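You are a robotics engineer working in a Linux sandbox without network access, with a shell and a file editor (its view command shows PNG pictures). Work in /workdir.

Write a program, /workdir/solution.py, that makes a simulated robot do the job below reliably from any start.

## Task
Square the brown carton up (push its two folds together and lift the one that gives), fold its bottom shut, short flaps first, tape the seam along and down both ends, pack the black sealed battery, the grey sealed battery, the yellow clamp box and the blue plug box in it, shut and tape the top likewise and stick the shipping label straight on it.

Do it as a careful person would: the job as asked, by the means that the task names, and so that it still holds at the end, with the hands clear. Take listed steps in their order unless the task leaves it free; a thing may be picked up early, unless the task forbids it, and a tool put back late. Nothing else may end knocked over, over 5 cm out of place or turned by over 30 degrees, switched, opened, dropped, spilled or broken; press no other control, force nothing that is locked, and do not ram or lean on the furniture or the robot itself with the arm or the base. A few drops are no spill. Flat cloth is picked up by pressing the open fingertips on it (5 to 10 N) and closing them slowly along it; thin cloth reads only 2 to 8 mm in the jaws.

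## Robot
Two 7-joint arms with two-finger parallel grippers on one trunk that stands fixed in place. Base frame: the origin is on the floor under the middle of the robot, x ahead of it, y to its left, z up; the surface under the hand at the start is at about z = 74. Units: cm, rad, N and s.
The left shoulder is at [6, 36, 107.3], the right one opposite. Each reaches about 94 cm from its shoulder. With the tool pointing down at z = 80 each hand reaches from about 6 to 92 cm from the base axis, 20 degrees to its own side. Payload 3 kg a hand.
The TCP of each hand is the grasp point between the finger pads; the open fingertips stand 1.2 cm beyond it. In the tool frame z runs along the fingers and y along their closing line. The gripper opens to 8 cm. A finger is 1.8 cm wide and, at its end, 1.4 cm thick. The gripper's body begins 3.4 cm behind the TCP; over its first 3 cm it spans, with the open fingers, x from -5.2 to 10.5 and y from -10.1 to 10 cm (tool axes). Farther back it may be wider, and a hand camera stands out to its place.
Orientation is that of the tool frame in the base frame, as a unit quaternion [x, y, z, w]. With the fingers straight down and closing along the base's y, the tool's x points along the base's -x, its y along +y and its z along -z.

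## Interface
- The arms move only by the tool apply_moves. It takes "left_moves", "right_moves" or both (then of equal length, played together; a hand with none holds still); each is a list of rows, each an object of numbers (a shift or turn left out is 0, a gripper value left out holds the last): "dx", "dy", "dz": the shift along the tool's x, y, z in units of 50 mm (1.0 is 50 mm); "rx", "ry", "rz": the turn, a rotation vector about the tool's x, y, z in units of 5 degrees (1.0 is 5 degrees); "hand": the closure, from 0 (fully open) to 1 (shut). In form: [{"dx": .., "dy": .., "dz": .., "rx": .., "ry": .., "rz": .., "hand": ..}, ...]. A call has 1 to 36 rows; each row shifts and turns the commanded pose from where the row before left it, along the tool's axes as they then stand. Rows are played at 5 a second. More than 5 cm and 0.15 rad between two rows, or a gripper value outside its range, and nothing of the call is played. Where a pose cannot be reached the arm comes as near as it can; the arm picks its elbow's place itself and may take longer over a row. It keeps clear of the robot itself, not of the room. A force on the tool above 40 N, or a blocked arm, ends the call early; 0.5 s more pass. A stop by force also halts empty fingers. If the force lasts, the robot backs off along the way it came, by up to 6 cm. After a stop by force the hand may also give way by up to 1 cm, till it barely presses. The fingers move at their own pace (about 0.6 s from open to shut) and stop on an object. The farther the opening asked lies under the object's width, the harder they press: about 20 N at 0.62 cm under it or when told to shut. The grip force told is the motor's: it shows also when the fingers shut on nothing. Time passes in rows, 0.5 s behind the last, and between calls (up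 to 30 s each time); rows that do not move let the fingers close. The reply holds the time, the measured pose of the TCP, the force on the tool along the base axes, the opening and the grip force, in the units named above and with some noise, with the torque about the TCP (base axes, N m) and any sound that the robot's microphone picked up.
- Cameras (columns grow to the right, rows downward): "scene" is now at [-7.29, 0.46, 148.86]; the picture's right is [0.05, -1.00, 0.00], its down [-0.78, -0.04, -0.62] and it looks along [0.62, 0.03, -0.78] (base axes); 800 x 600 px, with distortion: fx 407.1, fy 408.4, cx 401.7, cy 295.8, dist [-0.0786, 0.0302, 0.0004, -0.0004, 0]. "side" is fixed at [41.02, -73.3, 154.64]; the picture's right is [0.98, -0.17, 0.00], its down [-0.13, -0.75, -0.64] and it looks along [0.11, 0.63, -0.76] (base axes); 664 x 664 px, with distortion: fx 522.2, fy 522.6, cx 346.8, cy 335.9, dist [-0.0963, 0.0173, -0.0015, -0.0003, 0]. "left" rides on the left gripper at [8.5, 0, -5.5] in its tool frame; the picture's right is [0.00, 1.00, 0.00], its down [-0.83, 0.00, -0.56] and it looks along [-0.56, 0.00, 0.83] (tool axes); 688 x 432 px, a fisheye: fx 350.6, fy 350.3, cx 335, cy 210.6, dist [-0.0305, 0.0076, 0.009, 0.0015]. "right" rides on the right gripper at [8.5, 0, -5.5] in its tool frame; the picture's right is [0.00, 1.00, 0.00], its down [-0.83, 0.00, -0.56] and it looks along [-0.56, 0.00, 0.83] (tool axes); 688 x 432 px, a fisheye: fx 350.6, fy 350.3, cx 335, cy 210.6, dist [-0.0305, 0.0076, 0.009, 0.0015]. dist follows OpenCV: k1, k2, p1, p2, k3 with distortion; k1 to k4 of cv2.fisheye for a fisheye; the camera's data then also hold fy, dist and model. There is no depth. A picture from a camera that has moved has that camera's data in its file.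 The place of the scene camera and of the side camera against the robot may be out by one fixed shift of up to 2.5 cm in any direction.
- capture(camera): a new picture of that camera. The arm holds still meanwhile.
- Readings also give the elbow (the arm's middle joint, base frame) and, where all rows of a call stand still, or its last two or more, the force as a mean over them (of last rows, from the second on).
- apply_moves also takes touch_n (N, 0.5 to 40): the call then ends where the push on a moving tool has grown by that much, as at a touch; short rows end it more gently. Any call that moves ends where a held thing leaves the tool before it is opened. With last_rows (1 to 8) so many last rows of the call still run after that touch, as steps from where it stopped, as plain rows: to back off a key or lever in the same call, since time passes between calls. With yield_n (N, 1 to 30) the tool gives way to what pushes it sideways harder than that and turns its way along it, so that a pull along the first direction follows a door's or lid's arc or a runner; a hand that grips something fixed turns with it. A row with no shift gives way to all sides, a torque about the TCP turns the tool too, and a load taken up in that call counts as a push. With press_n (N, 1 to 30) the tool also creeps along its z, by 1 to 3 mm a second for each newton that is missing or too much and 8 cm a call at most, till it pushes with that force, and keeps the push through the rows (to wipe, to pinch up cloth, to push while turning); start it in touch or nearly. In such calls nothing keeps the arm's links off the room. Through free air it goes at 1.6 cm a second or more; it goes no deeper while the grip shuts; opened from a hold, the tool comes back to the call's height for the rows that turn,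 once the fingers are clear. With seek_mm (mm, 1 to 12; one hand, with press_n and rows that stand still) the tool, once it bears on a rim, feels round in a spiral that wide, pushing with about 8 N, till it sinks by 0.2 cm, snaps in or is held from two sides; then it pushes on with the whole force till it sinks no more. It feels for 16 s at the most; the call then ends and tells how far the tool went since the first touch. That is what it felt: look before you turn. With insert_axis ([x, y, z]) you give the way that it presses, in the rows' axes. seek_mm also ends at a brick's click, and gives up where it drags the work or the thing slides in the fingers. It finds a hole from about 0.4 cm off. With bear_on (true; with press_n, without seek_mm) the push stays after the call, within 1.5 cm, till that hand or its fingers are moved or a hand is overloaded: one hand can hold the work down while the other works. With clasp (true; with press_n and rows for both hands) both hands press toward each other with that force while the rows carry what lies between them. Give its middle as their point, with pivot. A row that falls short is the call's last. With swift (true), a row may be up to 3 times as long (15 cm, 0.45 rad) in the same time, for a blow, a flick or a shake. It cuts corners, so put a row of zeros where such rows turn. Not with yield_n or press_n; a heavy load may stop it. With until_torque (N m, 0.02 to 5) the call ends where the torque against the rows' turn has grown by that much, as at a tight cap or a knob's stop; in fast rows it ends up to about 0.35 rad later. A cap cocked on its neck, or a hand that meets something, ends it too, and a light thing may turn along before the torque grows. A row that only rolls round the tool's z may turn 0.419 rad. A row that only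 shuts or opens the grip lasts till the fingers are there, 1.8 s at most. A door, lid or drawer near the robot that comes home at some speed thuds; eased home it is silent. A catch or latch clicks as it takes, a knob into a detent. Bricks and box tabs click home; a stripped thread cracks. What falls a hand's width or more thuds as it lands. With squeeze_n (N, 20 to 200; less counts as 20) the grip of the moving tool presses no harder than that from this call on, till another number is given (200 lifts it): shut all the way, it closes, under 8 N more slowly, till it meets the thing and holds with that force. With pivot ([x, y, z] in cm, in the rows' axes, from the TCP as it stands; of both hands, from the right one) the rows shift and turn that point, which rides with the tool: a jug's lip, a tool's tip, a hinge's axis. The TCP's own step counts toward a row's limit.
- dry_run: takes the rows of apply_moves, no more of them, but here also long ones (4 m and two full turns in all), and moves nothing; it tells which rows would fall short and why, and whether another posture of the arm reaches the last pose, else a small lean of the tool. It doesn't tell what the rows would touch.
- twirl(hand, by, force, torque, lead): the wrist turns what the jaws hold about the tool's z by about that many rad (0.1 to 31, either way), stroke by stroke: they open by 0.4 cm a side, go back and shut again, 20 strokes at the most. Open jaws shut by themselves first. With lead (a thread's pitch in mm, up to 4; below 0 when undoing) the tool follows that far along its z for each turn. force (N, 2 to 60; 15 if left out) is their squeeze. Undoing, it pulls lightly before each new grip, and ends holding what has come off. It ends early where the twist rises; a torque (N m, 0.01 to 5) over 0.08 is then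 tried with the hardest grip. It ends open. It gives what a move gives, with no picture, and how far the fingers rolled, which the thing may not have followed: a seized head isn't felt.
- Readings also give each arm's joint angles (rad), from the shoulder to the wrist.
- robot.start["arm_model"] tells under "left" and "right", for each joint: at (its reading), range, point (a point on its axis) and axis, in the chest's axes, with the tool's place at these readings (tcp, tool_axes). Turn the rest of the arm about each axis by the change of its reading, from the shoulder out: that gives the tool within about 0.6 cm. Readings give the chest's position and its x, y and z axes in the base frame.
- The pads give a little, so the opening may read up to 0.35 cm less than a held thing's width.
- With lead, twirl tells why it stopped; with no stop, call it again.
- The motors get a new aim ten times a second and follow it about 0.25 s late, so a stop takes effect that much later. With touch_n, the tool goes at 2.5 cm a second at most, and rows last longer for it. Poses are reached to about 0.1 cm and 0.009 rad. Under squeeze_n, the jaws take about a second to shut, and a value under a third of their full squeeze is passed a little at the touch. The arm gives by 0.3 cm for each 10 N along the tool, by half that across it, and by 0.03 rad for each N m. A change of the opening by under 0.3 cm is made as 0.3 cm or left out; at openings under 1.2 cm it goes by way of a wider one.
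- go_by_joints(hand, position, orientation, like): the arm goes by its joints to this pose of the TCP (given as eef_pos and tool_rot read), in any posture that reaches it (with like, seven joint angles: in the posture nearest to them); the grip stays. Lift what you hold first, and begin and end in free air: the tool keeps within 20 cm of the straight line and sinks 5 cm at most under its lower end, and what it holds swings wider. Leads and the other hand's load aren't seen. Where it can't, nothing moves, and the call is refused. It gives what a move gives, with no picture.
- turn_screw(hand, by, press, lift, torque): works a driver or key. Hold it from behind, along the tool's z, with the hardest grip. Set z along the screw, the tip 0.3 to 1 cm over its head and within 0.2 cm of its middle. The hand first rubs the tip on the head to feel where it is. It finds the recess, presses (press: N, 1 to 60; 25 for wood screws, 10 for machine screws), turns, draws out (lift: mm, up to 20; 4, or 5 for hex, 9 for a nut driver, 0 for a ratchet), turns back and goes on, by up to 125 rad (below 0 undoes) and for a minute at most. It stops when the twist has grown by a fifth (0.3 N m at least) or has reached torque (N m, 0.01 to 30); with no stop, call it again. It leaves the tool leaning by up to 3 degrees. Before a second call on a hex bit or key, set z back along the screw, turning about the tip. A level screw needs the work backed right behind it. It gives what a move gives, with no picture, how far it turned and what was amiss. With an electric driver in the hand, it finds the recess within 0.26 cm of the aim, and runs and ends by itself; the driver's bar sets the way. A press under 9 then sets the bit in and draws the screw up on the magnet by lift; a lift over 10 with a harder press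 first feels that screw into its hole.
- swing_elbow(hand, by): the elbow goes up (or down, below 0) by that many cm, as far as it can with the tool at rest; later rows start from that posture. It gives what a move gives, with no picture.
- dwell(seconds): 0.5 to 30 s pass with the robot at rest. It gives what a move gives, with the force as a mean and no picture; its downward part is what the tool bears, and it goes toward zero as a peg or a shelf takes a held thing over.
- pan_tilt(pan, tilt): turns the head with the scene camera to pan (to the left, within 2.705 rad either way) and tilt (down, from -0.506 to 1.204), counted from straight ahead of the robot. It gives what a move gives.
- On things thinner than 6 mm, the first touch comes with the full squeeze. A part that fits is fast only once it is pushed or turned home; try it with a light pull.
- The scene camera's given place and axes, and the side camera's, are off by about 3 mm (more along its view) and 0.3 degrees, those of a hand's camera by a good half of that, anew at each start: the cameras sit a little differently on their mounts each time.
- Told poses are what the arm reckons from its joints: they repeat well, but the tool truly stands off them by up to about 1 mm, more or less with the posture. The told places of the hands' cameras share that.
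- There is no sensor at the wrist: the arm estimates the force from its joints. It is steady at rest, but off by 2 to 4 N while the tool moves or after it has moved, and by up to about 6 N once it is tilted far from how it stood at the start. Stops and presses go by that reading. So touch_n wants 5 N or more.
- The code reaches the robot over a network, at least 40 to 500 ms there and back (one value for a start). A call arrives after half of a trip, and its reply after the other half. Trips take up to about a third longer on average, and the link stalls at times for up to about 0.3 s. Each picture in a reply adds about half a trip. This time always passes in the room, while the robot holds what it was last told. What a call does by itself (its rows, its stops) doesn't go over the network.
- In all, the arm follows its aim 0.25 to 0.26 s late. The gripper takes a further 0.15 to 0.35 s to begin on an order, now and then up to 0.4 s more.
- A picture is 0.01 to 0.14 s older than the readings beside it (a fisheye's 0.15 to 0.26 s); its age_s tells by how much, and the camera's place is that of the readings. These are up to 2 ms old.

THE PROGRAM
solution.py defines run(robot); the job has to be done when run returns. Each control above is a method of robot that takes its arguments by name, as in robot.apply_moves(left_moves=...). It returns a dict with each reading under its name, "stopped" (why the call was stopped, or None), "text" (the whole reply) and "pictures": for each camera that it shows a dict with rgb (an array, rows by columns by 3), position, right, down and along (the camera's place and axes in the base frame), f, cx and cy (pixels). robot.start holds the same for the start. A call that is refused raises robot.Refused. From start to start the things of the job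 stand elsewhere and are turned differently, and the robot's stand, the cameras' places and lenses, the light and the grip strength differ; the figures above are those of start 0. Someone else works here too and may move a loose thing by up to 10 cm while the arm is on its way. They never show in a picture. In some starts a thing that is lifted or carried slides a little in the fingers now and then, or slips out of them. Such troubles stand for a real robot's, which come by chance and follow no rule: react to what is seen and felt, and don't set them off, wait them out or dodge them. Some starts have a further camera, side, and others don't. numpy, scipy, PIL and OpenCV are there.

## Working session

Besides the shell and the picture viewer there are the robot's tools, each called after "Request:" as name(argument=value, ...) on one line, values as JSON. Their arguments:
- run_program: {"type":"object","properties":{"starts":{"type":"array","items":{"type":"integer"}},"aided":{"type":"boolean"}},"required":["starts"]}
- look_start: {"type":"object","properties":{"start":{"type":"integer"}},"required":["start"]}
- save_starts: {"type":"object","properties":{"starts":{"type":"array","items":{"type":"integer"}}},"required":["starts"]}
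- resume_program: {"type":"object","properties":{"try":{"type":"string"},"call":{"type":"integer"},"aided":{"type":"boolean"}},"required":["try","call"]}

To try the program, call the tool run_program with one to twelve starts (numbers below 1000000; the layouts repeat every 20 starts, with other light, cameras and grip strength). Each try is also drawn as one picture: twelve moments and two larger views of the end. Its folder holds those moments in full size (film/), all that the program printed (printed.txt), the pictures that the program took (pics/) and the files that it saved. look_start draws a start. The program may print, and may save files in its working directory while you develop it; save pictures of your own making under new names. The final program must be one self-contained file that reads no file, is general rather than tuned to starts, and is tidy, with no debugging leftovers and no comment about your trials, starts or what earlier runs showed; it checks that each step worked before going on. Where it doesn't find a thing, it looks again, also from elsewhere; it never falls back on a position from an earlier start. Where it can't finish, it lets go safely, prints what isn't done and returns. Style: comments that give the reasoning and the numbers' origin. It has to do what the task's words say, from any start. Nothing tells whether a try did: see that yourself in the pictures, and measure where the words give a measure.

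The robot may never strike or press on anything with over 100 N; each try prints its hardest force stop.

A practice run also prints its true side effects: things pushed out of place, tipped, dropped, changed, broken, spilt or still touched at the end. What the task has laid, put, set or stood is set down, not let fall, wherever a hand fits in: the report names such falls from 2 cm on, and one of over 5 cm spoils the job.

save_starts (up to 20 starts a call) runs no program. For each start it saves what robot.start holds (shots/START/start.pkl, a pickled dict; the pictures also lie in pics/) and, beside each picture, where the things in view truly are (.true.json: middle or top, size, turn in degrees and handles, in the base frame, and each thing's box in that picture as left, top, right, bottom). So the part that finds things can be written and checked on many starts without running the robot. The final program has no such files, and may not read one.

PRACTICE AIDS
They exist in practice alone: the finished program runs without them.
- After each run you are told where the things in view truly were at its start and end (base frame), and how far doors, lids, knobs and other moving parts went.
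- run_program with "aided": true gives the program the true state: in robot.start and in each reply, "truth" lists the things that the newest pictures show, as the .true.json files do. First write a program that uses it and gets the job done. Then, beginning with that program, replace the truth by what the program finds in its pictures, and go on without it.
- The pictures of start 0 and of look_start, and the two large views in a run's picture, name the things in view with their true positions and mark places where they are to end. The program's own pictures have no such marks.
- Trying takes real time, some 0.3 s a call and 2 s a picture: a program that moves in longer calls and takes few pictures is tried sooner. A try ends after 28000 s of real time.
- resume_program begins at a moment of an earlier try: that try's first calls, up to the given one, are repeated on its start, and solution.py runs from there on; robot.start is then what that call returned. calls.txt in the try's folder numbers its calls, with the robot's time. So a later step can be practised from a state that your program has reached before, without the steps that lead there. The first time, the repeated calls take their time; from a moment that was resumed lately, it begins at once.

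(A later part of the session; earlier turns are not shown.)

```bash
cd /workdir; ls; echo; cat base.py; echo ------; cat aid.py; echo -----; cat camlib.py
```

```text
aid.py
base.py
cam.py
camlib.py
col.py
cv.py
e1.py
e2.py
e3.py
e4.py
e5.py
e6.py
e7.py
e8.py
e9.py
k1.py
k2.py
k3.py
kin.py
mont.py
pics
runs
rv.py
shots
solution.py
start0
t1.py
t2.py
v

import math, json, pickle
import numpy as np
import cv2
from scipy.spatial.transform import Rotation as Rot, Slerp

def unit(v):
    v = np.asarray(v, float); return v / np.linalg.norm(v)
def V(*a): return np.array(a, float)
def rot(axis, deg): return Rot.from_rotvec(unit(axis) * math.radians(deg)).as_matrix()
def frame(z, x=None, y=None):
    z = unit(z)
    if x is not None:
        x = np.asarray(x, float); x = unit(x - z * (x @ z)); y = np.cross(z, x)
    else:
        y = np.asarray(y, float); y = unit(y - z * (y @ z)); x = np.cross(y, z)
    return np.column_stack([x, y, z])
X, Y, Z = np.eye(3)
DOWN = frame(-Z, x=-X)

class Bot:
    def __init__(s, robot):
        s.r = robot; s.last = robot.start; s.cmd = {h: s.pose(h) for h in ('left', 'right')}
    def pose(s, h):
        return np.array(s.last[h + '_eef_pos'], float), Rot.from_quat(s.last[h + '_tool_rot']).as_matrix()
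    def force(s, h): return np.array(s.last[h + '_force'], float)
    def gap(s, h): return s.last[h + '_finger_gap']
    def take(s, rep):
        s.last = {**s.last, **rep}; return rep
    def rows(s, start, poses, hand=None):
        p, R = start; out = []
        for q, Q in poses:
            d = R.T @ (q - p) / 5; w = Rot.from_matrix(R.T @ Q).as_rotvec() / math.radians(5)
            row = dict(dx=d[0], dy=d[1], dz=d[2], rx=w[0], ry=w[1], rz=w[2])
            row = {k: float(v) for k, v in row.items()}
            if hand is not None: row['hand'] = hand
            out.append(row); p, R = q, Q
        return out
    def go(s, left=None, right=None, step=3.0, turn=7.0, hand=None, **kw):
        """left/right: lists of waypoints (p,R), equal length"""
        tg = {h: (w if isinstance(w, list) else [w]) for h, w in (('left', left), ('right', right)) if w is not None}
        cur = {h: s.cmd[h] for h in tg}; path = {h: [] for h in tg}
        for i in range(len(next(iter(tg.values())))):
            n = 1
            for h in tg:
                q, Q = tg[h][i]; p, R = cur[h]
                if Q is None: Q = R
                tg[h][i] = (np.array(q, float), Q)
                n = max(n, math.ceil(np.linalg.norm(q - p) / step), math.ceil(math.degrees(Rot.from_matrix(R.T @ Q).magnitude()) / turn))
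            for h in tg:
                q, Q = tg[h][i]; p, R = cur[h]; w = Rot.from_matrix(R.T @ Q).as_rotvec()
                path[h] += [(p + (q - p) * k / n, R @ Rot.from_rotvec(w * k / n).as_matrix()) for k in range(1, n + 1)]
                cur[h] = (q, Q)
        n = len(next(iter(path.values())))
        for a in range(0, n, 36):
            rep = s.take(s.r.apply_moves(**{h + '_moves': s.rows(s.cmd[h], path[h][a:a + 36], hand) for h in tg}, **kw))
            short = [k + ': ' + str(rep[k]) for k in rep if 'out of reach' in k or 'short' in k]
            if short: print('SHORT', short); rep['stopped'] = s.last['stopped'] = rep['stopped'] or 'short'
            for h in tg: s.cmd[h] = s.pose(h) if rep['stopped'] or 'press_n' in kw or 'yield_n' in kw else path[h][a:a + 36][-1]
            if rep['stopped']: break
        return rep
    def grip(s, h, c, n=1, **kw):
        return s.take(s.r.apply_moves(**{h + '_moves': [dict(hand=c)] * n}, **kw))
    def still(s, h='right', n=2):
        return s.take(s.r.apply_moves(**{h + '_moves': [dict(dx=0.0)] * n}))
    def snap(s, cam):
        rep = s.r.capture(camera=cam); s.take(rep); return rep['pictures'][cam]
    def show(s, tag=''):
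        L = s.last
        print(tag, 't=%.1f' % L['time_s'], *['%s %s F%s g%.2f' % (h[0], L[h + '_eef_pos'], L[h + '_force'], L[h + '_finger_gap']) for h in ('left', 'right')], L['stopped'] or '')

def look_pose(cam_at, target, up_x):
    """tool pose that puts the hand camera at cam_at looking at target; tool x roughly along up_x"""
    a = unit(np.asarray(target, float) - cam_at)
    C = frame(a, x=up_x)
    Ct = frame(V(-0.5625, 0, 0.8268), y=Y)
    R = C @ Ct.T
    return np.asarray(cam_at) - R @ V(8.5, 0, -5.5), R
------
def T(b):
    return {t['name']: t for t in b.last.get('truth', [])}
def st(b, tag='', cam=None):
    if cam:
        for c in cam.split(): b.snap(c)
    t = T(b); o = []
    for n, v in t.items():
        if n == 'brown carton': o.append('C%s y%d t%s' % (v['centre'], v['yaw'], v['tilt']))
        elif n.startswith('brown') and 'now' in v and (abs(v['now']) >= 1) and n != 'brown carton back wall': o.append('%s=%d' % (''.join(w[:1] for k, w in enumerate(n.split()[2:])), v['now']))
    L = b.last
    print(tag, ' '.join(sorted(o)), '|', L['left_force'], L['right_force'], (L['stopped'] or '')[:110].replace('stopped in ','').replace('the force on the tool','F'))
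def tilt(d, t): # tool pointing down and toward d by t deg
    return d*math.sin(math.radians(t)) - Z*math.cos(math.radians(t))
def at(p, R, off): return (p - R @ V(*off), R)
import builtins
_log = open('log.txt', 'w')
def print(*a):
    builtins.print(*a, file=_log, flush=True)
def th(b, name):
    t = T(b).get(name)
    return t and {k: t[k] for k in ('centre','yaw','tilt','size','handles') if k in t}
def variant(b): return {429.5:0,390.1:1,421.9:2,435.5:3,412.4:4,334.2:5}[b.r.start['pictures']['scene']['f']]
def yawv(d): return V(math.cos(math.radians(d)), math.sin(math.radians(d)), 0)
def move_item(b, name, to, yaw2):
    t = T(b)[name]; c = V(*t['centre']); z = 74 + t['size'][2] - 1.8
    def R(yaw):
        a = yawv(yaw); return frame(-Z, x=a if a[0] < 0 else -a)
    b.go(left=[(V(c[0],c[1],90),R(t['yaw'])),(V(c[0],c[1],z),R(t['yaw']))], hand=0, step=4.5, turn=8)
    b.grip('left',1,n=2)
    b.go(left=[(V(c[0],c[1],z+8),None),(V(*to,z+8),R(yaw2)),(V(*to,z+.1),R(yaw2))], step=4.5, turn=8)
    b.grip('left',0); b.go(left=(V(*to,92),None), step=4.5)
def wall(b):
    t=T(b); return t.get('brown carton left wall',t.get('brown carton right wall',{})).get('now')
def cframe(b):
    c = T(b)['brown carton']; u = yawv(c['yaw']); return V(c['centre'][0], c['centre'][1], 74), u, np.cross(Z, u)
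def box(b):
    t=T(b)['brown carton inside']; return V(t['top'][0],t['top'][1],74), t['yaw']
def sb(b,tag='',cam=None):
    if cam:
        for c in cam.split(): b.snap(c)
    t=T(b); o=[]
    for n,v in t.items():
        if n=='brown carton inside': o.append('B%s y%d'%(v['top'],v['yaw']))
        elif n=='brown carton' and abs(v['tilt']-90)>1: o.append('TILT%d'%v['tilt'])
        elif n.endswith('flap') and abs(v['now'])>=1: o.append('%s=%d'%(''.join(w[:1] if w!='back' else 'k' for w in n.split()[2:4]),round(v['now'])))
        elif n.endswith('left wall') and abs(v['now']-90)>1: o.append('w=%d'%v['now'])
    L=b.last
    print(tag,' '.join(sorted(o)),'|',L['left_force'],L['right_force'],(L['stopped'] or '')[:90].replace('stopped in ','').replace('the force on the tool','F'))
def box(b):
    for k in range(5):
        t=T(b)
        if 'brown carton inside' in t: t=t['brown carton inside']; return V(t['top'][0],t['top'][1],74), t['yaw']
        g=lambda n:V(*t['brown carton'+n]['centre'])
        for a,c in ((' left wall',' right wall'),('',' back wall')):
            if 'brown carton'+a in t and 'brown carton'+c in t and 'brown carton' in t:
                m=(g(a)+g(c))/2; return V(m[0],m[1],74), t['brown carton']['yaw']
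        b.snap(['side','right','left','scene','scene'][k])
def gunpose(p,T=-X,n=-38,grip=(-5.5,-1.83)):
    a=math.radians(-n); gx=-Z*math.cos(a)-T*math.sin(a); gz=np.cross(Z,T); G=frame(gz,x=gx)
    o=p-G@V(14.2,-4.98,0); return (o+G@V(*grip,0),frame(-gz,x=-gx))
def roller(b):
    p,R=b.pose('right'); return p+R@V(-19.7,-3.15,0)
def gtrue(b,c):
    g=T(b).get('red tape gun')
    if not g: return None
    m=V(*g['centre']); h=V(*g['handles'][0]); d=h-m; l=math.degrees(math.atan2(-d[0],d[2]))-11.0; a=math.radians(l)
    return 'lean %.0f'%l, np.round(m+V(14.2*math.sin(a)-4.98*math.cos(a),0,-14.2*math.cos(a)-4.98*math.sin(a))-c,1)
-----
import json, cv2, numpy as np
class Cam:
    def __init__(s, d):
        s.p = np.array(d['position'], float)
        s.R = np.array([d['right'], d['down'], d['along']], float)
        s.K = np.array([[d['f'], 0, d['cx']], [0, d.get('fy', d['f']), d['cy']], [0, 0, 1.0]])
        s.fish = d.get('model') == 'fisheye'
        s.D = np.array(d.get('dist', [0] * 5), float)
        s.rgb = d.get('rgb')
    def project(s, P):
        P = np.asarray(P, float); c = (P.reshape(-1, 3) - s.p) @ s.R.T
        if s.fish:
            r = np.hypot(c[:, 0], c[:, 1]) + 1e-9; t = np.arctan2(r, c[:, 2]); k = s.D
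            td = t * (1 + k[0] * t**2 + k[1] * t**4 + k[2] * t**6 + k[3] * t**8)
            x, y = c[:, 0] * td / r, c[:, 1] * td / r
        else:
            z = np.maximum(c[:, 2], 1e-3); a, b = c[:, 0] / z, c[:, 1] / z; r2 = a * a + b * b; k1, k2, p1, p2, k3 = s.D
            g = 1 + k1 * r2 + k2 * r2**2 + k3 * r2**3
            x = a * g + 2 * p1 * a * b + p2 * (r2 + 2 * a * a); y = b * g + p1 * (r2 + 2 * b * b) + 2 * p2 * a * b
        return np.stack([s.K[0, 0] * x + s.K[0, 2], s.K[1, 1] * y + s.K[1, 2]], -1).reshape(P.shape[:-1] + (2,))
    def rays(s, uv):
        uv = np.asarray(uv, float).reshape(-1, 1, 2)
        n = (cv2.fisheye.undistortPoints(uv, s.K, s.D) if s.fish else cv2.undistortPoints(uv, s.K, s.D)).reshape(-1, 2)
        d = np.c_[n, np.ones(len(n))] @ s.R
        return d / np.linalg.norm(d, axis=1, keepdims=True)
    def on_plane(s, uv, p0, n=(0, 0, 1)):
        if np.isscalar(p0): p0 = np.array([0, 0, p0])
        d = s.rays(uv); n = np.asarray(n, float)
        return s.p + d * (((p0 - s.p) @ n) / (d @ n))[:, None]
    def ortho(s, o, ex, ey, w, h, res=0.1):
        """picture of the plane through o; columns along ex, rows along ey, centred"""
        a, b = np.meshgrid((np.arange(int(w / res)) + .5) * res - w / 2, (np.arange(int(h / res)) + .5) * res - h / 2)
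        uv = s.project(np.asarray(o, float) + a[..., None] * np.asarray(ex, float) + b[..., None] * np.asarray(ey, float)).astype(np.float32)
        return cv2.remap(s.rgb, uv[..., 0], uv[..., 1], cv2.INTER_CUBIC)
```

```bash
cd /workdir; cat e9.py; echo ------; cat e8.py; echo -----; cat col.py; echo ----; cat kin.py
```

```text
def cp(sg,c,half,roll,slope):
    R=rot(Y,roll)@frame(-sg*Y,x=Z)@rot(Y,-slope)
    return at(c+sg*(half+.9*abs(math.sin(math.radians(slope))))*Y,R,(0,0,1.2))
def run(robot):
    b = Bot(robot); c=V(49.4,3.25,74)
    grip=V(46.03,-35.32,76.95); R=frame(-Z,x=-yawv(35)); p,RL=b.cmd['left']=b.pose('left')
    r=b.go(right=[gunpose(V(46,-22,95),n=-30),(grip+28*Z,R),(grip+1*Z,R)],left=[(p+5*Z,RL),(p+8*Z+12*Y,RL),(p+8*Z+16*Y,RL)],step=3.5)
    if r['stopped']: return
    b.go(right=(grip,R),step=.5); b.grip('right',.4); b.go(right=(grip+18*Z,R),step=4); b.snap('scene'); print(th(b,'red tape gun'))
    def hh(th):
        t=math.radians(th); return max(12.35*math.sin(t)+11.2*math.cos(t),12.35*math.sin(t)-7.6*math.cos(t))
    def both(th,half,dz=0): 
        return [cp(sg,c+(hh(th)+dz)*Z,half,th-180,-30+52*th/180) for sg in (1,-1)]
    def go(tag,*a,**k):
        w=[both(*x) for x in a]; r=b.go(left=[x[0] for x in w],right=[x[1] for x in w],**k); sb(b,tag); print('   ',b.last['left_joint angles'],b.last['right_joint angles'],th(b,'brown carton')); return r['stopped']
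    b.go(right=[(c-24*Y+24*Z,frame(tilt(Y,50),x=-X))],step=4,turn=8)
    if go('pre',(0,15,7),hand=.1,step=4,turn=8): return
    if go('near',(0,9.8),step=2): return
    if go('clasp',(0,8.45),step=.4): return
    for a in (range(0,91,15),range(105,181,15)):
        if go(a[-1],*[(t,8.45,1.2) for t in a],step=2,turn=6): return
    go('down',(180,8.45,0.1),step=.4); go('free',(180,9.6,.1),step=.5); go('away',(180,14,5),step=2); sb(b,'','scene side')
    for t in T(b).values():
        if t['name'].startswith('brown'): print({k:v for k,v in t.items() if k in('name','centre','pivot','top')})
------
ITEMS=['black sealed battery','grey sealed battery','yellow clamp box','blue plug box']
def run(robot):
    b = Bot(robot)
    o,u,v = cframe(b)
    lay={37:13,49:5,58:17,46:15}[round(o[0])]
    x0,y0={13:(50,12),5:(52,14),17:(52,14),15:(52,12)}[lay]
    def P(a, bb, h): return o + a*u + bb*v + h*Z
    for n,to,yaw in {13:[(2,(72,48),0)],5:[(0,(76,48),0)],17:[(0,(78,50),0)],15:[(0,(75,46),90),(3,(64,50),90),(1,(78,30),0)]}[lay]:
        for i in range(2):
            if np.hypot(*(V(*T(b)[ITEMS[n]]['centre'][:2])-to))>2: move_item(b,ITEMS[n],to,yaw)
    b.go(left=(V(50,30,95),DOWN),step=4.5,turn=8)
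    Rl=frame(-Z,x=-u); Rr=frame(-Z,x=u)
    b.go(left=[(P(-9,0,14),Rl),(P(-9,0,2.5),Rl)], right=[(P(11,0,14),Rr),(P(11,0,2.9),Rr)], hand=0, step=4.5); b.show()
    b.go(left=(P(-9,0,1.0),Rl), step=.3, touch_n=7)
    b.go(right=(P(11,0,1.0),Rr), step=.3, touch_n=7)
    pl,pr=b.pose('left')[0]-.35*Z,b.pose('right')[0]-.35*Z
    b.go(left=(pl,Rl),right=(pr,Rr)); st(b,'pressed')
    a=-90-math.degrees(math.atan2(u[1],u[0])); o2=V(x0,y0,74)
    def D(t): Q=rot(Z,a*t); c=o+(o2-o)*t; return (c+Q@(pl-o),Q@Rl),(c+Q@(pr-o),Q@Rr)
    ts=(.25,.5,.75,1)
    b.go(left=[D(t)[0] for t in ts],right=[D(t)[1] for t in ts],step=1.5,turn=3); st(b,'drag')
    b.go(left=(D(1)[0][0]+9*Z,None),right=(D(1)[1][0]+9*Z,None))
    o,u,v = cframe(b)
    def RR(t): return frame(tilt(-u, t), x=-u+.01*Z)
    def RL(t): return frame(tilt(u, t), x=-u-.01*Z)
    C=(0.9,0,1.2); CL=(-0.9,0,1.2); M=(0,0,1.2)
    def Lp(t,a=-12.1,h=.12): return at(P(a,0,h+1.8*math.sin(math.radians(t))), RL(t), CL)
    b.go(left=[Lp(5,-12.6,8),Lp(5,-12.6,1.2)], right=[at(P(30.,0,9), RR(12), C),at(P(30.,0,2), RR(12), C)], hand=0.2, step=4, turn=8)
    b.go(left=Lp(5,-12.3), right=at(P(29.6,0,1.1), RR(12), C))
    b.go(right=at(P(27.5,0,1.1), RR(12), C), step=.25, touch_n=8)
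    p,R=b.pose('right'); a0=(p+R@V(*C)-o)@u; print('a0',a0)
    A=a0-41.0
    def Rp(phi,th,dd=0,t=12,off=(0,0)):
        f=math.radians(phi); x,z=24+17*math.cos(f),17*math.sin(f); d=math.hypot(x,z)+dd; ps=math.atan2(z,x)+math.radians(th)
        return at(P(A+d*math.cos(ps)+off[0],0,.48+d*math.sin(ps)+off[1]),RR(t),C)
    b.go(right=[Rp(*a) for a in [(2,0,-.4),(4,.5,-.7),(8,1,-.7),(14,2,-.6),(22,2,-.4),(30,2,-.3)]], step=.5); st(b,30)
    if wall(b)<10: return
    ph=(40,50,60,70,76,81)
    b.go(left=[Lp(t,-12.5) for t in (12,20,26,28,28,28)], right=[Rp(f,th,0,12-max(0,f-40)*.17) for f,th in zip(ph,(1,1,1,.7,.4,0))], step=1.5, turn=5); st(b,81)
    r=b.go(right=[b.cmd['right']]*4, press_n=10, bear_on=True); st(b,'press'); print(r['text'])
    b.go(left=[Lp(28,-14,1),Lp(20,-33,22)], step=3, turn=7); st(b,'left away'); b.show()
    p0,R0=b.cmd['right']=b.pose('right'); f0=math.radians(81)
    def arc(f,dz=0): f=math.radians(f); return (p0+17*(math.cos(f)-math.cos(f0))*u+(17*(math.sin(f)-math.sin(f0))+dz)*Z,R0)
    b.go(right=[arc(f) for f in (85,90,95,100)], step=1.5); st(b,100)
    for top in (132,137,142):
        ph=list(range(105,top,5))+[top]
        b.go(right=[arc(f,.15) for f in ph], step=1.5); st(b,top)
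        b.go(right=[arc(f,.25) for f in ph[::-1]+[100,95,90]], step=1.5); st(b,90)
        b.go(right=[arc(88,.5),arc(88,1.2)], step=.3); b.still(n=5); st(b,'free')
        f=wall(b)
        if f>84 or top==142: break
        b.go(right=[arc(f,1.2),arc(f,0)], step=1); st(b,'again')
        b.go(right=[arc(g,0) for g in np.linspace(f,100,5)], step=1.5); st(b,100)
    b.go(right=(b.cmd['right'][0]+4*Z,None)); b.take(robot.dwell(seconds=4)); st(b,'dwell')
    if wall(b)<70: return
    o,u,v = cframe(b)
    L,Rr=frame(u,x=Z),frame(-u,x=Z)
    def both(g,h): return dict(left=at(P(-12.35-g,0,h),L,M), right=at(P(12.35+g,0,h),Rr,M))
    b.go(left=(P(-24,0,22),frame(tilt(u,30),x=-v)), right=at(P(19,0,22),RR(45),M),step=4,turn=8)
    b.go(**both(5,14), hand=0.1, step=4,turn=8); b.go(**both(1,11.5), step=2); st(b,'near'); b.show()
    b.go(**both(-.4,11.5), step=.4); st(b,'clasp')
    l0,r0=b.cmd['left'],b.cmd['right']; c=P(0,0,8.85)
    def turn(p,a,h): Q=rot(-u,a); return (c+(h-8.85)*Z+Q@(p[0]-c),Q@p[1])
    for seq in ([(0,10.5),(15,13.7),(30,16),(45,17.4)],[(60,17.6),(75,16.8),(90,14.6)]):
        b.go(left=[turn(l0,*s) for s in seq], right=[turn(r0,*s) for s in seq], step=2.5, turn=5); st(b,'turn %s'%(seq[-1],))
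    l1,r1=b.cmd['left'],b.cmd['right']
    b.go(left=(l1[0]-.9*Z,l1[1]), right=(r1[0]-.9*Z,r1[1]), step=.4); st(b,'down')
    b.go(left=(l1[0]-.9*Z-u*1.,l1[1]), right=(r1[0]-.9*Z+u*1.,r1[1]), step=.4); st(b,'release')
    b.go(left=(l1[0]-.9*Z-u*6,l1[1]), right=(r1[0]-.9*Z+u*6,r1[1]), step=2); st(b,'away')
    b.take(robot.dwell(seconds=3)); st(b,'dwell','scene'); print(th(b,'brown carton'))
-----
from base import *
def tilt(d, t): return d*math.sin(math.radians(t)) - Z*math.cos(math.radians(t))
def at(p, R, off): return (p - R @ V(*off), R)
def bx(name,p,R,lo,hi):
    lo,hi=V(*lo),V(*hi); return (name,p+R@((lo+hi)/2),R,(hi-lo)/2)
def hand(pose,gap=0,n=''):
    p,R=pose; g=gap/2
    return [bx(n+'f1',p,R,(-.9,g,-1.5),(.9,g+1.4,1.2)),bx(n+'f2',p,R,(-.9,-g-1.4,-1.5),(.9,-g,1.2)),
      bx(n+'f1b',p,R,(-1.05,g,-3.4),(1.05,g+2.7,-1.5)),bx(n+'f2b',p,R,(-1.05,-g-2.7,-3.4),(1.05,-g,-1.5)),
      bx(n+'body',p,R,(-2,-10.3,-11),(2,10.3,-3.4)),bx(n+'small',p,R,(-5.2,-2.5,-8.3),(-2,2.5,-4.7)),
      bx(n+'cam',p,R,(7.7,-1.2,-8.5),(10.7,1.2,-5.3)),bx(n+'brk',p,R,(2,-1.2,-10),(8,1.2,-7.5)),bx(n+'wrist',p,R,(-4.4,-4.4,-30),(4.4,4.4,-11))]
def carton(c,H,fl=(0,0,0,0),R=np.eye(3),base=0):
    # fl: +Y long, -Y long, +X short, -X short
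    o=[]
    for s,a in ((1,fl[0]),(-1,fl[1])):
        o.append(bx('wL%d'%s,c,R,(-12.35,s*8.68-.18,base),(12.35,s*8.68+.18,H+.35)))
        o.append(bx('fL%d'%s,c+R@V(0,s*8.68,H+.35),R@rot(X,s*a),(-12,-.18,0),(12,.18,8.6)))
    for s,a in ((1,fl[2]),(-1,fl[3])):
        o.append(bx('wS%d'%s,c,R,(s*12.17-.18,-8.85,base),(s*12.17+.18,8.85,H)))
        o.append(bx('fS%d'%s,c+R@V(s*12.17,0,H),R@rot(Y,-s*a),(-.18,-8.2,0),(.18,8.2,8.6)))
    return o
def pts(b,d=.6):
    _,c,R,h=b; g=[np.linspace(-k,k,max(2,int(2*k/d)+2)) for k in h]; P=np.stack(np.meshgrid(*g),-1).reshape(-1,3)
    P=P[(np.abs(np.abs(P)-h)<1e-6).any(1)]; return c+P@R.T
def sd(P,b):
    _,c,R,h=b; q=np.abs((P-c)@R)-h; return np.linalg.norm(np.maximum(q,0),axis=1)+np.minimum(q.max(1),0)
def clear(A,B,skip=()):
    best=(99,'','')
    for a in A:
        if any(a[0].endswith(s) for s in skip): continue
        P=None
        for b in B:
            if np.linalg.norm(a[1]-b[1])-np.linalg.norm(a[3])-np.linalg.norm(b[3])>min(best[0],6): continue
            if P is None: P=pts(a)
            d=min(sd(P,b).min(),sd(pts(b),a).min())
            if d<best[0]: best=(round(d,1),a[0],b[0])
    return '%.1f %s/%s'%best
def gunpose(p,T=-X,n=-38,grip=(-5.5,-1.83)):
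    """tool pose and gun frame with the roller's axis at p; surface normal n deg in the gun frame points down"""
    a=math.radians(-n); gx=-Z*math.cos(a)-T*math.sin(a); gz=np.cross(Z,T); G=frame(gz,x=gx)
    o=p-G@V(14.2,-4.98,0); return (o+G@V(*grip,0),frame(-gz,x=-gx)),(o,G)
def gun(oG):
    o,G=oG; o2=o+G@V(3.73,.97,0)
    return [bx('handle',o,G,(-15.4,-3.1,-1.6),(-2,-.6,1.6))]+[bx('roll',o2,G@rot(Z,a),(-5.2,-1.4,-2.9),(5.2,1.4,2.9)) for a in range(0,180,30)]+[bx('neck',o+G@V(14.2,-4.98,0),G@rot(Z,142),(-1.2,-1.4,-2.9),(8,1.4,2.9))]
----
import pickle, numpy as np, math
from base import *
from scipy.optimize import least_squares
S0=pickle.load(open('/workdir/shots/0/start.pkl','rb'))
CH=np.array(S0['chest position'])
def rod(a,t):
    K=np.array([[0,-a[2],a[1]],[a[2],0,-a[0]],[-a[1],a[0],0]]); return np.eye(3)+math.sin(t)*K+(1-math.cos(t))*K@K
class Arm:
    def __init__(s,h):
        m=S0['arm_model'][h]; s.at=np.array(m['at']); s.rng=np.array(m['range']); s.pt=np.array(m['point'])+CH
        s.ax=np.array([unit(a) for a in m['axis']]); s.tcp=np.array(m['tcp'])+CH; s.T=Rot.from_matrix(np.array(m['tool_axes']).T).as_matrix()
    def fk(s,q):
        R=np.eye(3); t=np.zeros(3); P=[]; A=[]
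        for i in range(7):
            P.append(R@s.pt[i]+t); A.append(R@s.ax[i])
            Q=rod(s.ax[i],q[i]-s.at[i]); t=t+R@(s.pt[i]-Q@s.pt[i]); R=R@Q
        return R@s.tcp+t, R@s.T, np.array(P), np.array(A)
    def margin(s,q): return np.minimum(q-s.rng[:,0], s.rng[:,1]-q)
    def step(s,q,p,R,n=8):
        for _ in range(n):
            a,B,P,A=s.fk(q); e=np.r_[(p-a)/30, Rot.from_matrix(R@B.T).as_rotvec()]
            J=np.vstack([np.cross(A,a-P).T/30, A.T]); Ji=J.T@np.linalg.inv(J@J.T+1e-4*np.eye(6))
            lo=np.maximum(0,0.6-(q-s.rng[:,0])); hi=np.maximum(0,0.6-(s.rng[:,1]-q))
            g=(lo-hi)*0.3+0.004*(s.at-q)
            dq=Ji@e+(np.eye(7)-Ji@J)@g; dq*=min(1,0.3/np.abs(dq).max())
            q=np.clip(q+dq,s.rng[:,0],s.rng[:,1])
        a,B,P,A=s.fk(q)
        return q, np.linalg.norm(p-a), math.degrees(Rot.from_matrix(R@B.T).magnitude())
    def follow(s,way,q=None,verbose=True):
        q=s.at.copy() if q is None else q; p,R=s.fk(q)[:2]; out=[]
        for a,B in way:
            w=Rot.from_matrix(R.T@B).as_rotvec(); n=max(1,math.ceil(np.linalg.norm(a-p)/3),math.ceil(np.linalg.norm(w)/.12)); we=wr=0; mm=9
            for k in range(1,n+1):
                q,e,r=s.step(q,p+(a-p)*k/n,R@Rot.from_rotvec(w*k/n).as_matrix()); we=max(we,e); wr=max(wr,r); mm=min(mm,s.margin(q).min())
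            p,R=a,B; P=s.fk(q)[2]; out.append((we,wr,mm))
            if verbose: print(np.round(a,0),'err %.1f %.0f'%(we,wr),'q',np.round(q,2),'m%d %.2f'%(s.margin(q).argmin()+1,mm),'elb',np.round(P[3]),'wr',np.round(P[4]))
        s.q=q; return np.array(out)
LA,RA=Arm('left'),Arm('right')
def tilt(d, t): return d*math.sin(math.radians(t)) - Z*math.cos(math.radians(t))
```

```bash
cd /workdir; ls runs; for r in 024 029 030 033 034 035 036; do d=$(ls -d runs/${r}_*); echo "=== $d"; awk '/^def gtrue/{f=0} f{print} /^def run/{if(!g){print; f=1; g=1}}' $d/solution.py | head -70; done
```

```text
002_start0
003_start0
004_start0
005_start0
006_start13
007_start13
007_start17
008_start0
008_start1
008_start13
009_start0
009_start1
009_start13
011_start13
011_start33
011_start53
011_start73
012_start13
012_start33
013_start13
013_start33
013_start53
013_start73
014_start13
014_start33
014_start53
014_start73
015_start15
015_start17
015_start33
015_start5
016_start15
016_start5
017_start5
018_start5
019_start5
020_start5
021_start5
022_start5
023_start5
024_start5
025_start5
026_start5
027_start5
028_start5
029_start5
030_start5
031_start5
032_start5
033_start5
034_start5
035_start5
036_start5
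037_start5
=== runs/024_start5
def run(robot):
    b = Bot(robot); b.snap('scene'); c,yaw=box(b); sb(b,'start')
    p=c+8.68*X; R0=frame(-Z,x=-Y); c2=V(50,4,74); HL=18.65; H=18.3
    b.go(right=[(p+29.5*Z,R0),(p+25.6*Z,R0)],hand=.5,step=3,turn=8); b.grip('right',1,squeeze_n=30); sb(b,'pinch')
    def Q(a,h=25.6): q=rot(Z,-a); return (c+(c2-c)*min(1,a/90)+q@(p-c)+h*Z,q@R0)
    b.go(right=[Q(a) for a in list(range(15,91,15))],step=2.5,turn=5); sb(b,'yaw')
    c=c2; hinge=c-8.68*Y+HL*Z; p0,R0=Q(90)
    def B(a): q=rot(X,a); return (hinge+q@(p0-hinge)-.1*Z,q@R0)
    for a in (20,40,60): b.go(right=B(a),step=1,turn=4); sb(b,'out %d'%a)
    R=frame(tilt(-Y,15),x=-Y); b.grip('left',1)
    for s in (1,-1):
        def F(a,r):
            a=math.radians(a); q=c+s*X*(12.17-r*math.sin(a)+.17*math.cos(a))+(H+r*math.cos(a)+.17*math.sin(a))*Z-1.5*Y
            return at(q+s*X*1.3,R,(-.9,0,1.2))
        b.go(left=[(F(-15,8)[0]+3*Z,R),F(-12,7.5)],step=3,turn=8)
        b.go(left=[F(a,r) for a,r in ((0,7.3),(15,7.2),(30,7),(45,6.8))],step=1.2); sb(b,45)
        b.go(left=[F(a,r) for a,r in ((60,6.8),(75,7),(90,7.3))],step=1.2); sb(b,90)
        for a,r in ((100,7.7),(110,8.1),(117,8.4)):
            r=b.go(left=F(a,r),step=.5,touch_n=12); sb(b,a)
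            if r['stopped']: break
        b.take(robot.dwell(seconds=8 if s==1 else 3)); sb(b,'held')
        b.go(left=[F(a,r) for a,r in ((90,7.3),(70,7),(50,9),(30,12))],step=1.5); sb(b,'up','scene')
=== runs/029_start5
def run(robot):
    b = Bot(robot); b.snap('scene'); b.snap('side'); HL=18.65; H=18.3
    c,yaw=box(b); sb(b,'start'); b.show(); b.grip('right',1,squeeze_n=60)
    def S(a,r=6.6):
        a=math.radians(a); R=frame(tilt(-Y,12),x=Y)
        return at(c+3*X+Y*(8.68+r*math.sin(a)-.18*math.cos(a))+Z*(HL+r*math.cos(a)+.18*math.sin(a)),R,(.9,0,1.2))
    b.go(left=(c+18*Y+33*Z,frame(tilt(-Y,12),x=Y-X)),hand=.6,step=4.5,turn=8)
    b.go(left=[S(-7,11),S(-10,6.8)],step=2); sb(b,'in')
    b.go(left=[S(0),S(15),S(30),S(45),S(62)],step=1); sb(b,62)
    b.take(robot.dwell(seconds=5))
    b.go(left=[S(40),S(20),S(15,9),S(20,14)],step=2); sb(b,'free')
    b.grip('right',.6); b.go(right=(b.cmd['right'][0]+5*Z,None))
    b.go(right=(c-28*Y+32*Z,DOWN),left=[(c+14*Y+33*Z,DOWN)],hand=1,step=4.5,turn=8); b.snap('scene')
    c,yaw=box(b); R=frame(tilt(-Y,20),x=-Y)
    for s in (1,-1):
        def F(a,r=8.6,dz=0):
            a=math.radians(a); q=c+s*X*(12.17-r*math.sin(a))+(H+r*math.cos(a)+dz)*Z
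            return at(q,R,(-.9,0,1.2))
        b.go(left=[F(0,12),F(0,9.3)],step=3,turn=8)
        r=b.go(left=[F(a,8.6,-.3) for a in (0,5,10,20,30,45,60,75,90,100,110)],step=.8); sb(b,110)
        if r['stopped']: return
        b.take(robot.dwell(seconds=3))
        b.go(left=[F(a,r) for a,r in ((90,8.6),(70,8.6),(50,10),(30,13))],step=1.5); sb(b,'up')
    b.snap('side'); c,yaw=box(b)
    R=frame(tilt(-Y,25),x=-Y)
    def Hd(h): return at(c+2.8*Y+(H+h)*Z,R,(-.9,0,1.2))
    b.go(left=[Hd(12),Hd(5)],hand=0,step=3)
    b.go(left=Hd(-.2),step=1); sb(b,'hold')
    d=rot(Z,35)@X; Re=frame(tilt(d,20),x=-d)
    def E(a,r=8.6,dz=-.3):
        a=math.radians(a); return at(c-9.5*X-Y*(8.68-r*math.sin(a))+Z*(HL+r*math.cos(a)+dz),Re,(.9,0,1.2))
    b.go(right=[E(0,13),E(0,9.5)],step=3)
    for a in ((0,5,10),(20,30),(40,48)):
        r=b.go(right=[E(k) for k in a],step=.8); sb(b,a)
        if r['stopped']: return
    def P(a,r=6.8):
        a=math.radians(a); R=frame(tilt(-Y,40),x=Y)
        return at(c+2*X+Y*(8.68-r*math.sin(a)+.18*math.cos(a))+Z*(HL+r*math.cos(a)+.18*math.sin(a)),R,(-.9 if a<math.radians(50) else .9,0,1.2))
    r=b.go(left=[(Hd(6)[0]+2*Y,None),(Hd(14)[0]+5*Y,None),(c+16*Y+34*Z,frame(-Z,x=-X-Y)),(c+24*Y+34*Z,frame(tilt(-Y,10),x=-X+Y)),P(-45,14),P(-45,7.2)],step=4,turn=8); sb(b,'out')
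    if r['stopped']: return
    b.grip('left',.6)
    for a in ((60,70),(80,)):
        r=b.go(right=[E(k) for k in a],step=.8); sb(b,a)
        if r['stopped']: return
    r=b.go(right=[E(89,8.4,0.1),E(89,5,0.1)],step=.8); sb(b,90,'side')
    for a in ((-30,-15,0),(15,30),(45,),(60,),(75,),(88,)):
        r=b.go(left=[P(k) for k in a],step=1); sb(b,a)
        if r['stopped']: return
    b.take(robot.dwell(seconds=8)); sb(b,'held','scene side')
    seq=[(70,6),(52,6),(30,7),(10,10),(0,16)]
    b.go(left=[P(*a) for a in seq],right=[E(*a,.3) for a in seq],step=2); sb(b,'free','scene')
=== runs/030_start5
def run(robot):
    b = Bot(robot); HL=18.65; H=18.3; c=V(49.8,4.2,74)
    print(b.last['left_elbow'],b.last['left_joint angles'])
    r=b.take(robot.swing_elbow(hand='left',by=12)); print(b.last['left_elbow'],b.last['left_joint angles'])
    R=frame(tilt(-Y,25),x=-Y)
    def Hd(h): return at(c+2.8*Y+(H+h)*Z,R,(-.9,0,1.2))
    d=rot(Z,35)@X; Re=frame(tilt(d,20),x=-d)
    def E(a,r=8.6,dz=-.3):
        a=math.radians(a); return at(c-9.5*X-Y*(8.68-r*math.sin(a))+Z*(HL+r*math.cos(a)+dz),Re,(.9,0,1.2))
    b.cmd['right']=E(10)
    for a in ((20,30),(40,)):
        r=b.go(right=[E(k) for k in a],step=.8); sb(b,a,'side')
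    def P(a,r=6.8):
        a=math.radians(a); R=frame(tilt(-Y,40),x=Y)
        return at(c+2*X+Y*(8.68-r*math.sin(a)+.18*math.cos(a))+Z*(HL+r*math.cos(a)+.18*math.sin(a)),R,(-.9 if a<math.radians(50) else .9,0,1.2))
    r=b.go(left=[(Hd(6)[0]+2*Y,None),(Hd(14)[0]+12*Y,None),(c+24*Y+34*Z,frame(-Z,x=-X-Y)),(c+28*Y+34*Z,frame(tilt(-Y,10),x=-X+Y)),P(-45,14),P(-45,7.2)],step=4,turn=8); sb(b,'out')
    if r['stopped']: return
    b.grip('left',.6)
    for a in ((50,60,70),(80,)):
        r=b.go(right=[E(k) for k in a],step=.8); sb(b,a)
        if r['stopped']: return
    r=b.go(right=[E(89,8.4,0.1),E(89,5,0.1)],step=.8); sb(b,90,'side')
    for a in ((-30,-15,0),(15,30),(45,),(60,),(75,),(88,)):
        r=b.go(left=[P(k) for k in a],step=1); sb(b,a)
        if r['stopped']: return
    b.take(robot.dwell(seconds=8)); sb(b,'held','scene side')
    seq=[(70,6),(52,6),(30,7),(10,10),(0,16)]
    b.go(left=[P(*a) for a in seq],right=[E(*a,.3) for a in seq],step=2); sb(b,'free','scene')
=== runs/033_start5
def run(robot):
    b = Bot(robot); HL=18.65; H=18.3; b.snap('side'); c,yaw=box(b)
    def P(a,r=6.8):
        a=math.radians(a); R=frame(tilt(-Y,40),x=Y)
        return at(c+2*X+Y*(8.68-r*math.sin(a)+.18*math.cos(a))+Z*(HL+r*math.cos(a)+.18*math.sin(a)),R,(-.9 if a<math.radians(50) else .9,0,1.2))
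    Re=frame(tilt(Y,30),x=-Y)
    def Q(h,y=-3): return at(c+y*Y+Z*(HL+.18+h),Re,(.9,0,1.2))
    b.go(right=[Q(10,-6),Q(6,-3.5)],step=3); sb(b,'over')
    b.go(right=[Q(3,-3.5),Q(.2,-3.)],step=.8); sb(b,'down')
    r=b.go(right=[b.cmd['right']]*5, press_n=8, bear_on=True); sb(b,'press')
    for a in ((-30,-15,0),(15,30),(45,60),(75,88)):
        r=b.go(left=[P(k,6.8 if k<50 else 6) for k in a],step=1); sb(b,a)
        if r['stopped']: return
    b.take(robot.dwell(seconds=5)); sb(b,'held','scene side')
    seq=[(70,6),(52,6),(30,7),(10,10),(0,16)]
    b.cmd['right']=b.pose('right')
    b.go(left=[P(*a) for a in seq],right=[Q(h,y) for h,y in ((1,-3),(3,-3.5),(6,-5),(9,-7),(12,-9))],step=2); sb(b,'free')
    b.go(right=(V(45,-30,100),DOWN),left=(V(45,25,108),frame(-Z,x=Y-X)),step=4.5,turn=8); sb(b,'free','scene side')
=== runs/034_start5
def run(robot):
    b = Bot(robot); top=18.83; b.snap('side'); b.snap('scene'); c,yaw=box(b)
    g = T(b)['red tape gun']; gx=yawv(g['yaw']); G=frame(Z,x=gx)
    grip=V(*g['centre'])+G@V(-5.5,-1.83,0); R=frame(-Z,x=-gx)
    d=rot(Z,-52)@X; RL=frame(tilt(d,33),x=-d)
    def Hd(h): return at(c-7.5*X+(top+h)*Z,RL,(.9,0,1.2))
    b.go(right=[(grip+10*Z,R),(grip,R)],left=[Hd(12),Hd(6)],hand=0,step=4)
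    b.grip('right',1,squeeze_n=200); b.go(left=Hd(.3),step=.8); sb(b,'left')
    b.go(left=[b.cmd['left']]*5,press_n=16,bear_on=True); sb(b,'press'); b.show()
    def Gp(x,h,y=0): return gunpose(c+x*X+y*Y+(top+h)*Z)
    r=b.go(right=[(grip+12*Z,R),(grip+30*Z,R),Gp(17,-2,-24),Gp(17,-2),Gp(15,-5)],step=3); sb(b,'there','scene side'); print(roller(b)-c,th(b,'red tape gun'))
    if r['stopped']: return
    def log(t): sb(b,t); print('   ',np.round(roller(b)-c-top*Z,2),b.last['right_wrist_torque'],th(b,'red tape gun')['centre'])
    b.go(right=Gp(12.5,-5),step=.4,touch_n=6); log('touch')
    x=(roller(b)-c)[0]; x=(b.cmd['right'][0]-Gp(0,-5)[0])[0]
    b.still(n=3); log('still')
    b.go(right=Gp(x-.2,-2.5),step=.6); log('up1')
    b.go(right=Gp(x-.2,0),step=.6); log('up2')
    b.go(right=[Gp(12.2+1.0*math.cos(a),1.0*math.sin(a)) for a in (.5,1,1.57)],step=.6); log('corner'); b.snap('scene'); b.snap('side')
    b.go(right=Gp(8,.95),step=.8); log(8)
    b.go(right=Gp(3,.95),step=.8); log(3); b.snap('scene'); b.snap('side'); b.snap('right')
    print([t for t in b.last['truth'] if 'tape' in t['name']])
=== runs/035_start5
def run(robot):
    b = Bot(robot); top=18.83; c=V(49.4,3.6,74); grip,R=b.pose('right')
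    def Gp(x,h,l=8,y=0): return gunpose(c+x*X+y*Y+(top+h)*Z,n=-l)
    r=b.go(right=[(grip+12*Z,R),(grip+30*Z,R),Gp(17,-2,8,-24),Gp(17,-2),Gp(15,-5)],step=3); b.still(); b.snap('scene')
    if r['stopped']: return
    def log(t): sb(b,t); print('   ',np.round(roller(b)-c-top*Z,2),b.last['right_wrist_torque'],th(b,'red tape gun')['centre'])
    log('there')
    b.go(right=Gp(13.1,-5),step=.4); b.still(); log('wall')
    b.go(right=Gp(13.1,-2.5),step=.6); log('up1')
    b.go(right=Gp(13.1,-.3),step=.6); log('up2')
    b.go(right=[Gp(12.2+1.0*math.cos(a),1.0*math.sin(a)) for a in (.5,1,1.57)],step=.6); log('corner')
    b.go(right=Gp(1,1.05),step=.8); log(1); b.snap('side')
    RL=frame(tilt(-Y,38),x=Y); p,R=b.pose('left'); b.cmd['left']=(p,R)
    def Hd(h): return at(c-2*X+6.3*Y+(top+h)*Z,RL,(.9,0,1.2))
    b.go(left=(p+3*Z,R),step=1); log('left up')
    b.go(left=[(p+5*Z+6*Y,R),Hd(4),Hd(.3)],step=2)
    b.go(left=[b.cmd['left']]*5,press_n=14,bear_on=True); log('left aside')
    b.go(right=[Gp(-5,1.05,20),Gp(-12.2,1.05,50)],step=.8,turn=3); log(-12); b.snap('scene')
    b.go(right=[Gp(-12.2-1.0*math.sin(a),1.0*math.cos(a),50+a*5) for a in (.5,1,1.57)],step=.6); log('corner')
    b.go(right=Gp(-13.15,-5,58),step=.6); log('down'); b.snap('scene')
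    for l in (45,38,32,26):
        r=b.go(right=Gp(-13.15,-5,l),step=.6,turn=2); log(l); print([ (k,r[k]) for k in r if 'sound' in k or 'heard' in k])
        if r['stopped']: break
    b.snap('scene')
    b.go(right=Gp(-15,-5,30),step=.5); log('off'); b.snap('scene')
    b.go(right=Gp(-17,-3,30),step=.5); log('off2'); b.snap('scene')
=== runs/036_start5
def run(robot):
    b = Bot(robot); top=18.83; c=V(49.1,3.4,74); b.snap('scene')
    def Gp(x,h,l=8,y=0): return gunpose(c+x*X+y*Y+(top+h)*Z,n=-l)
    def go(t,*w,**k):
        r=b.go(right=list(w),**{**dict(step=.6,turn=3),**k}); print(t,np.round(roller(b)-c-top*Z,1),*gtrue(b,c+top*Z),b.last['right_force'],b.last['right_wrist_torque'][1],r.get('heard'),r['stopped'] or ''); return r
    go(-5,Gp(-5,1.05,20),step=.8)
    go(-12,Gp(-12.3,1.1,50),step=.8)
    go('corner',Gp(-13.2,.9,52),Gp(-13.9,0,55),Gp(-13.8,-.8,55))
    go('in',Gp(-13.2,-1.5,55))
    go('d3',Gp(-13.2,-3.5,55))
    go('down',Gp(-13.2,-5.5,55))
    for l in (48,42,38,34,30):
        if go(l,Gp(-13.2,-5.5,l),turn=2)['stopped']: break
    go('off',Gp(-15,-5.5,30))
    go('off2',Gp(-17,-3,30))
    go('off3',Gp(-18,0,30,-8),step=1); b.snap('scene'); sb(b)
```

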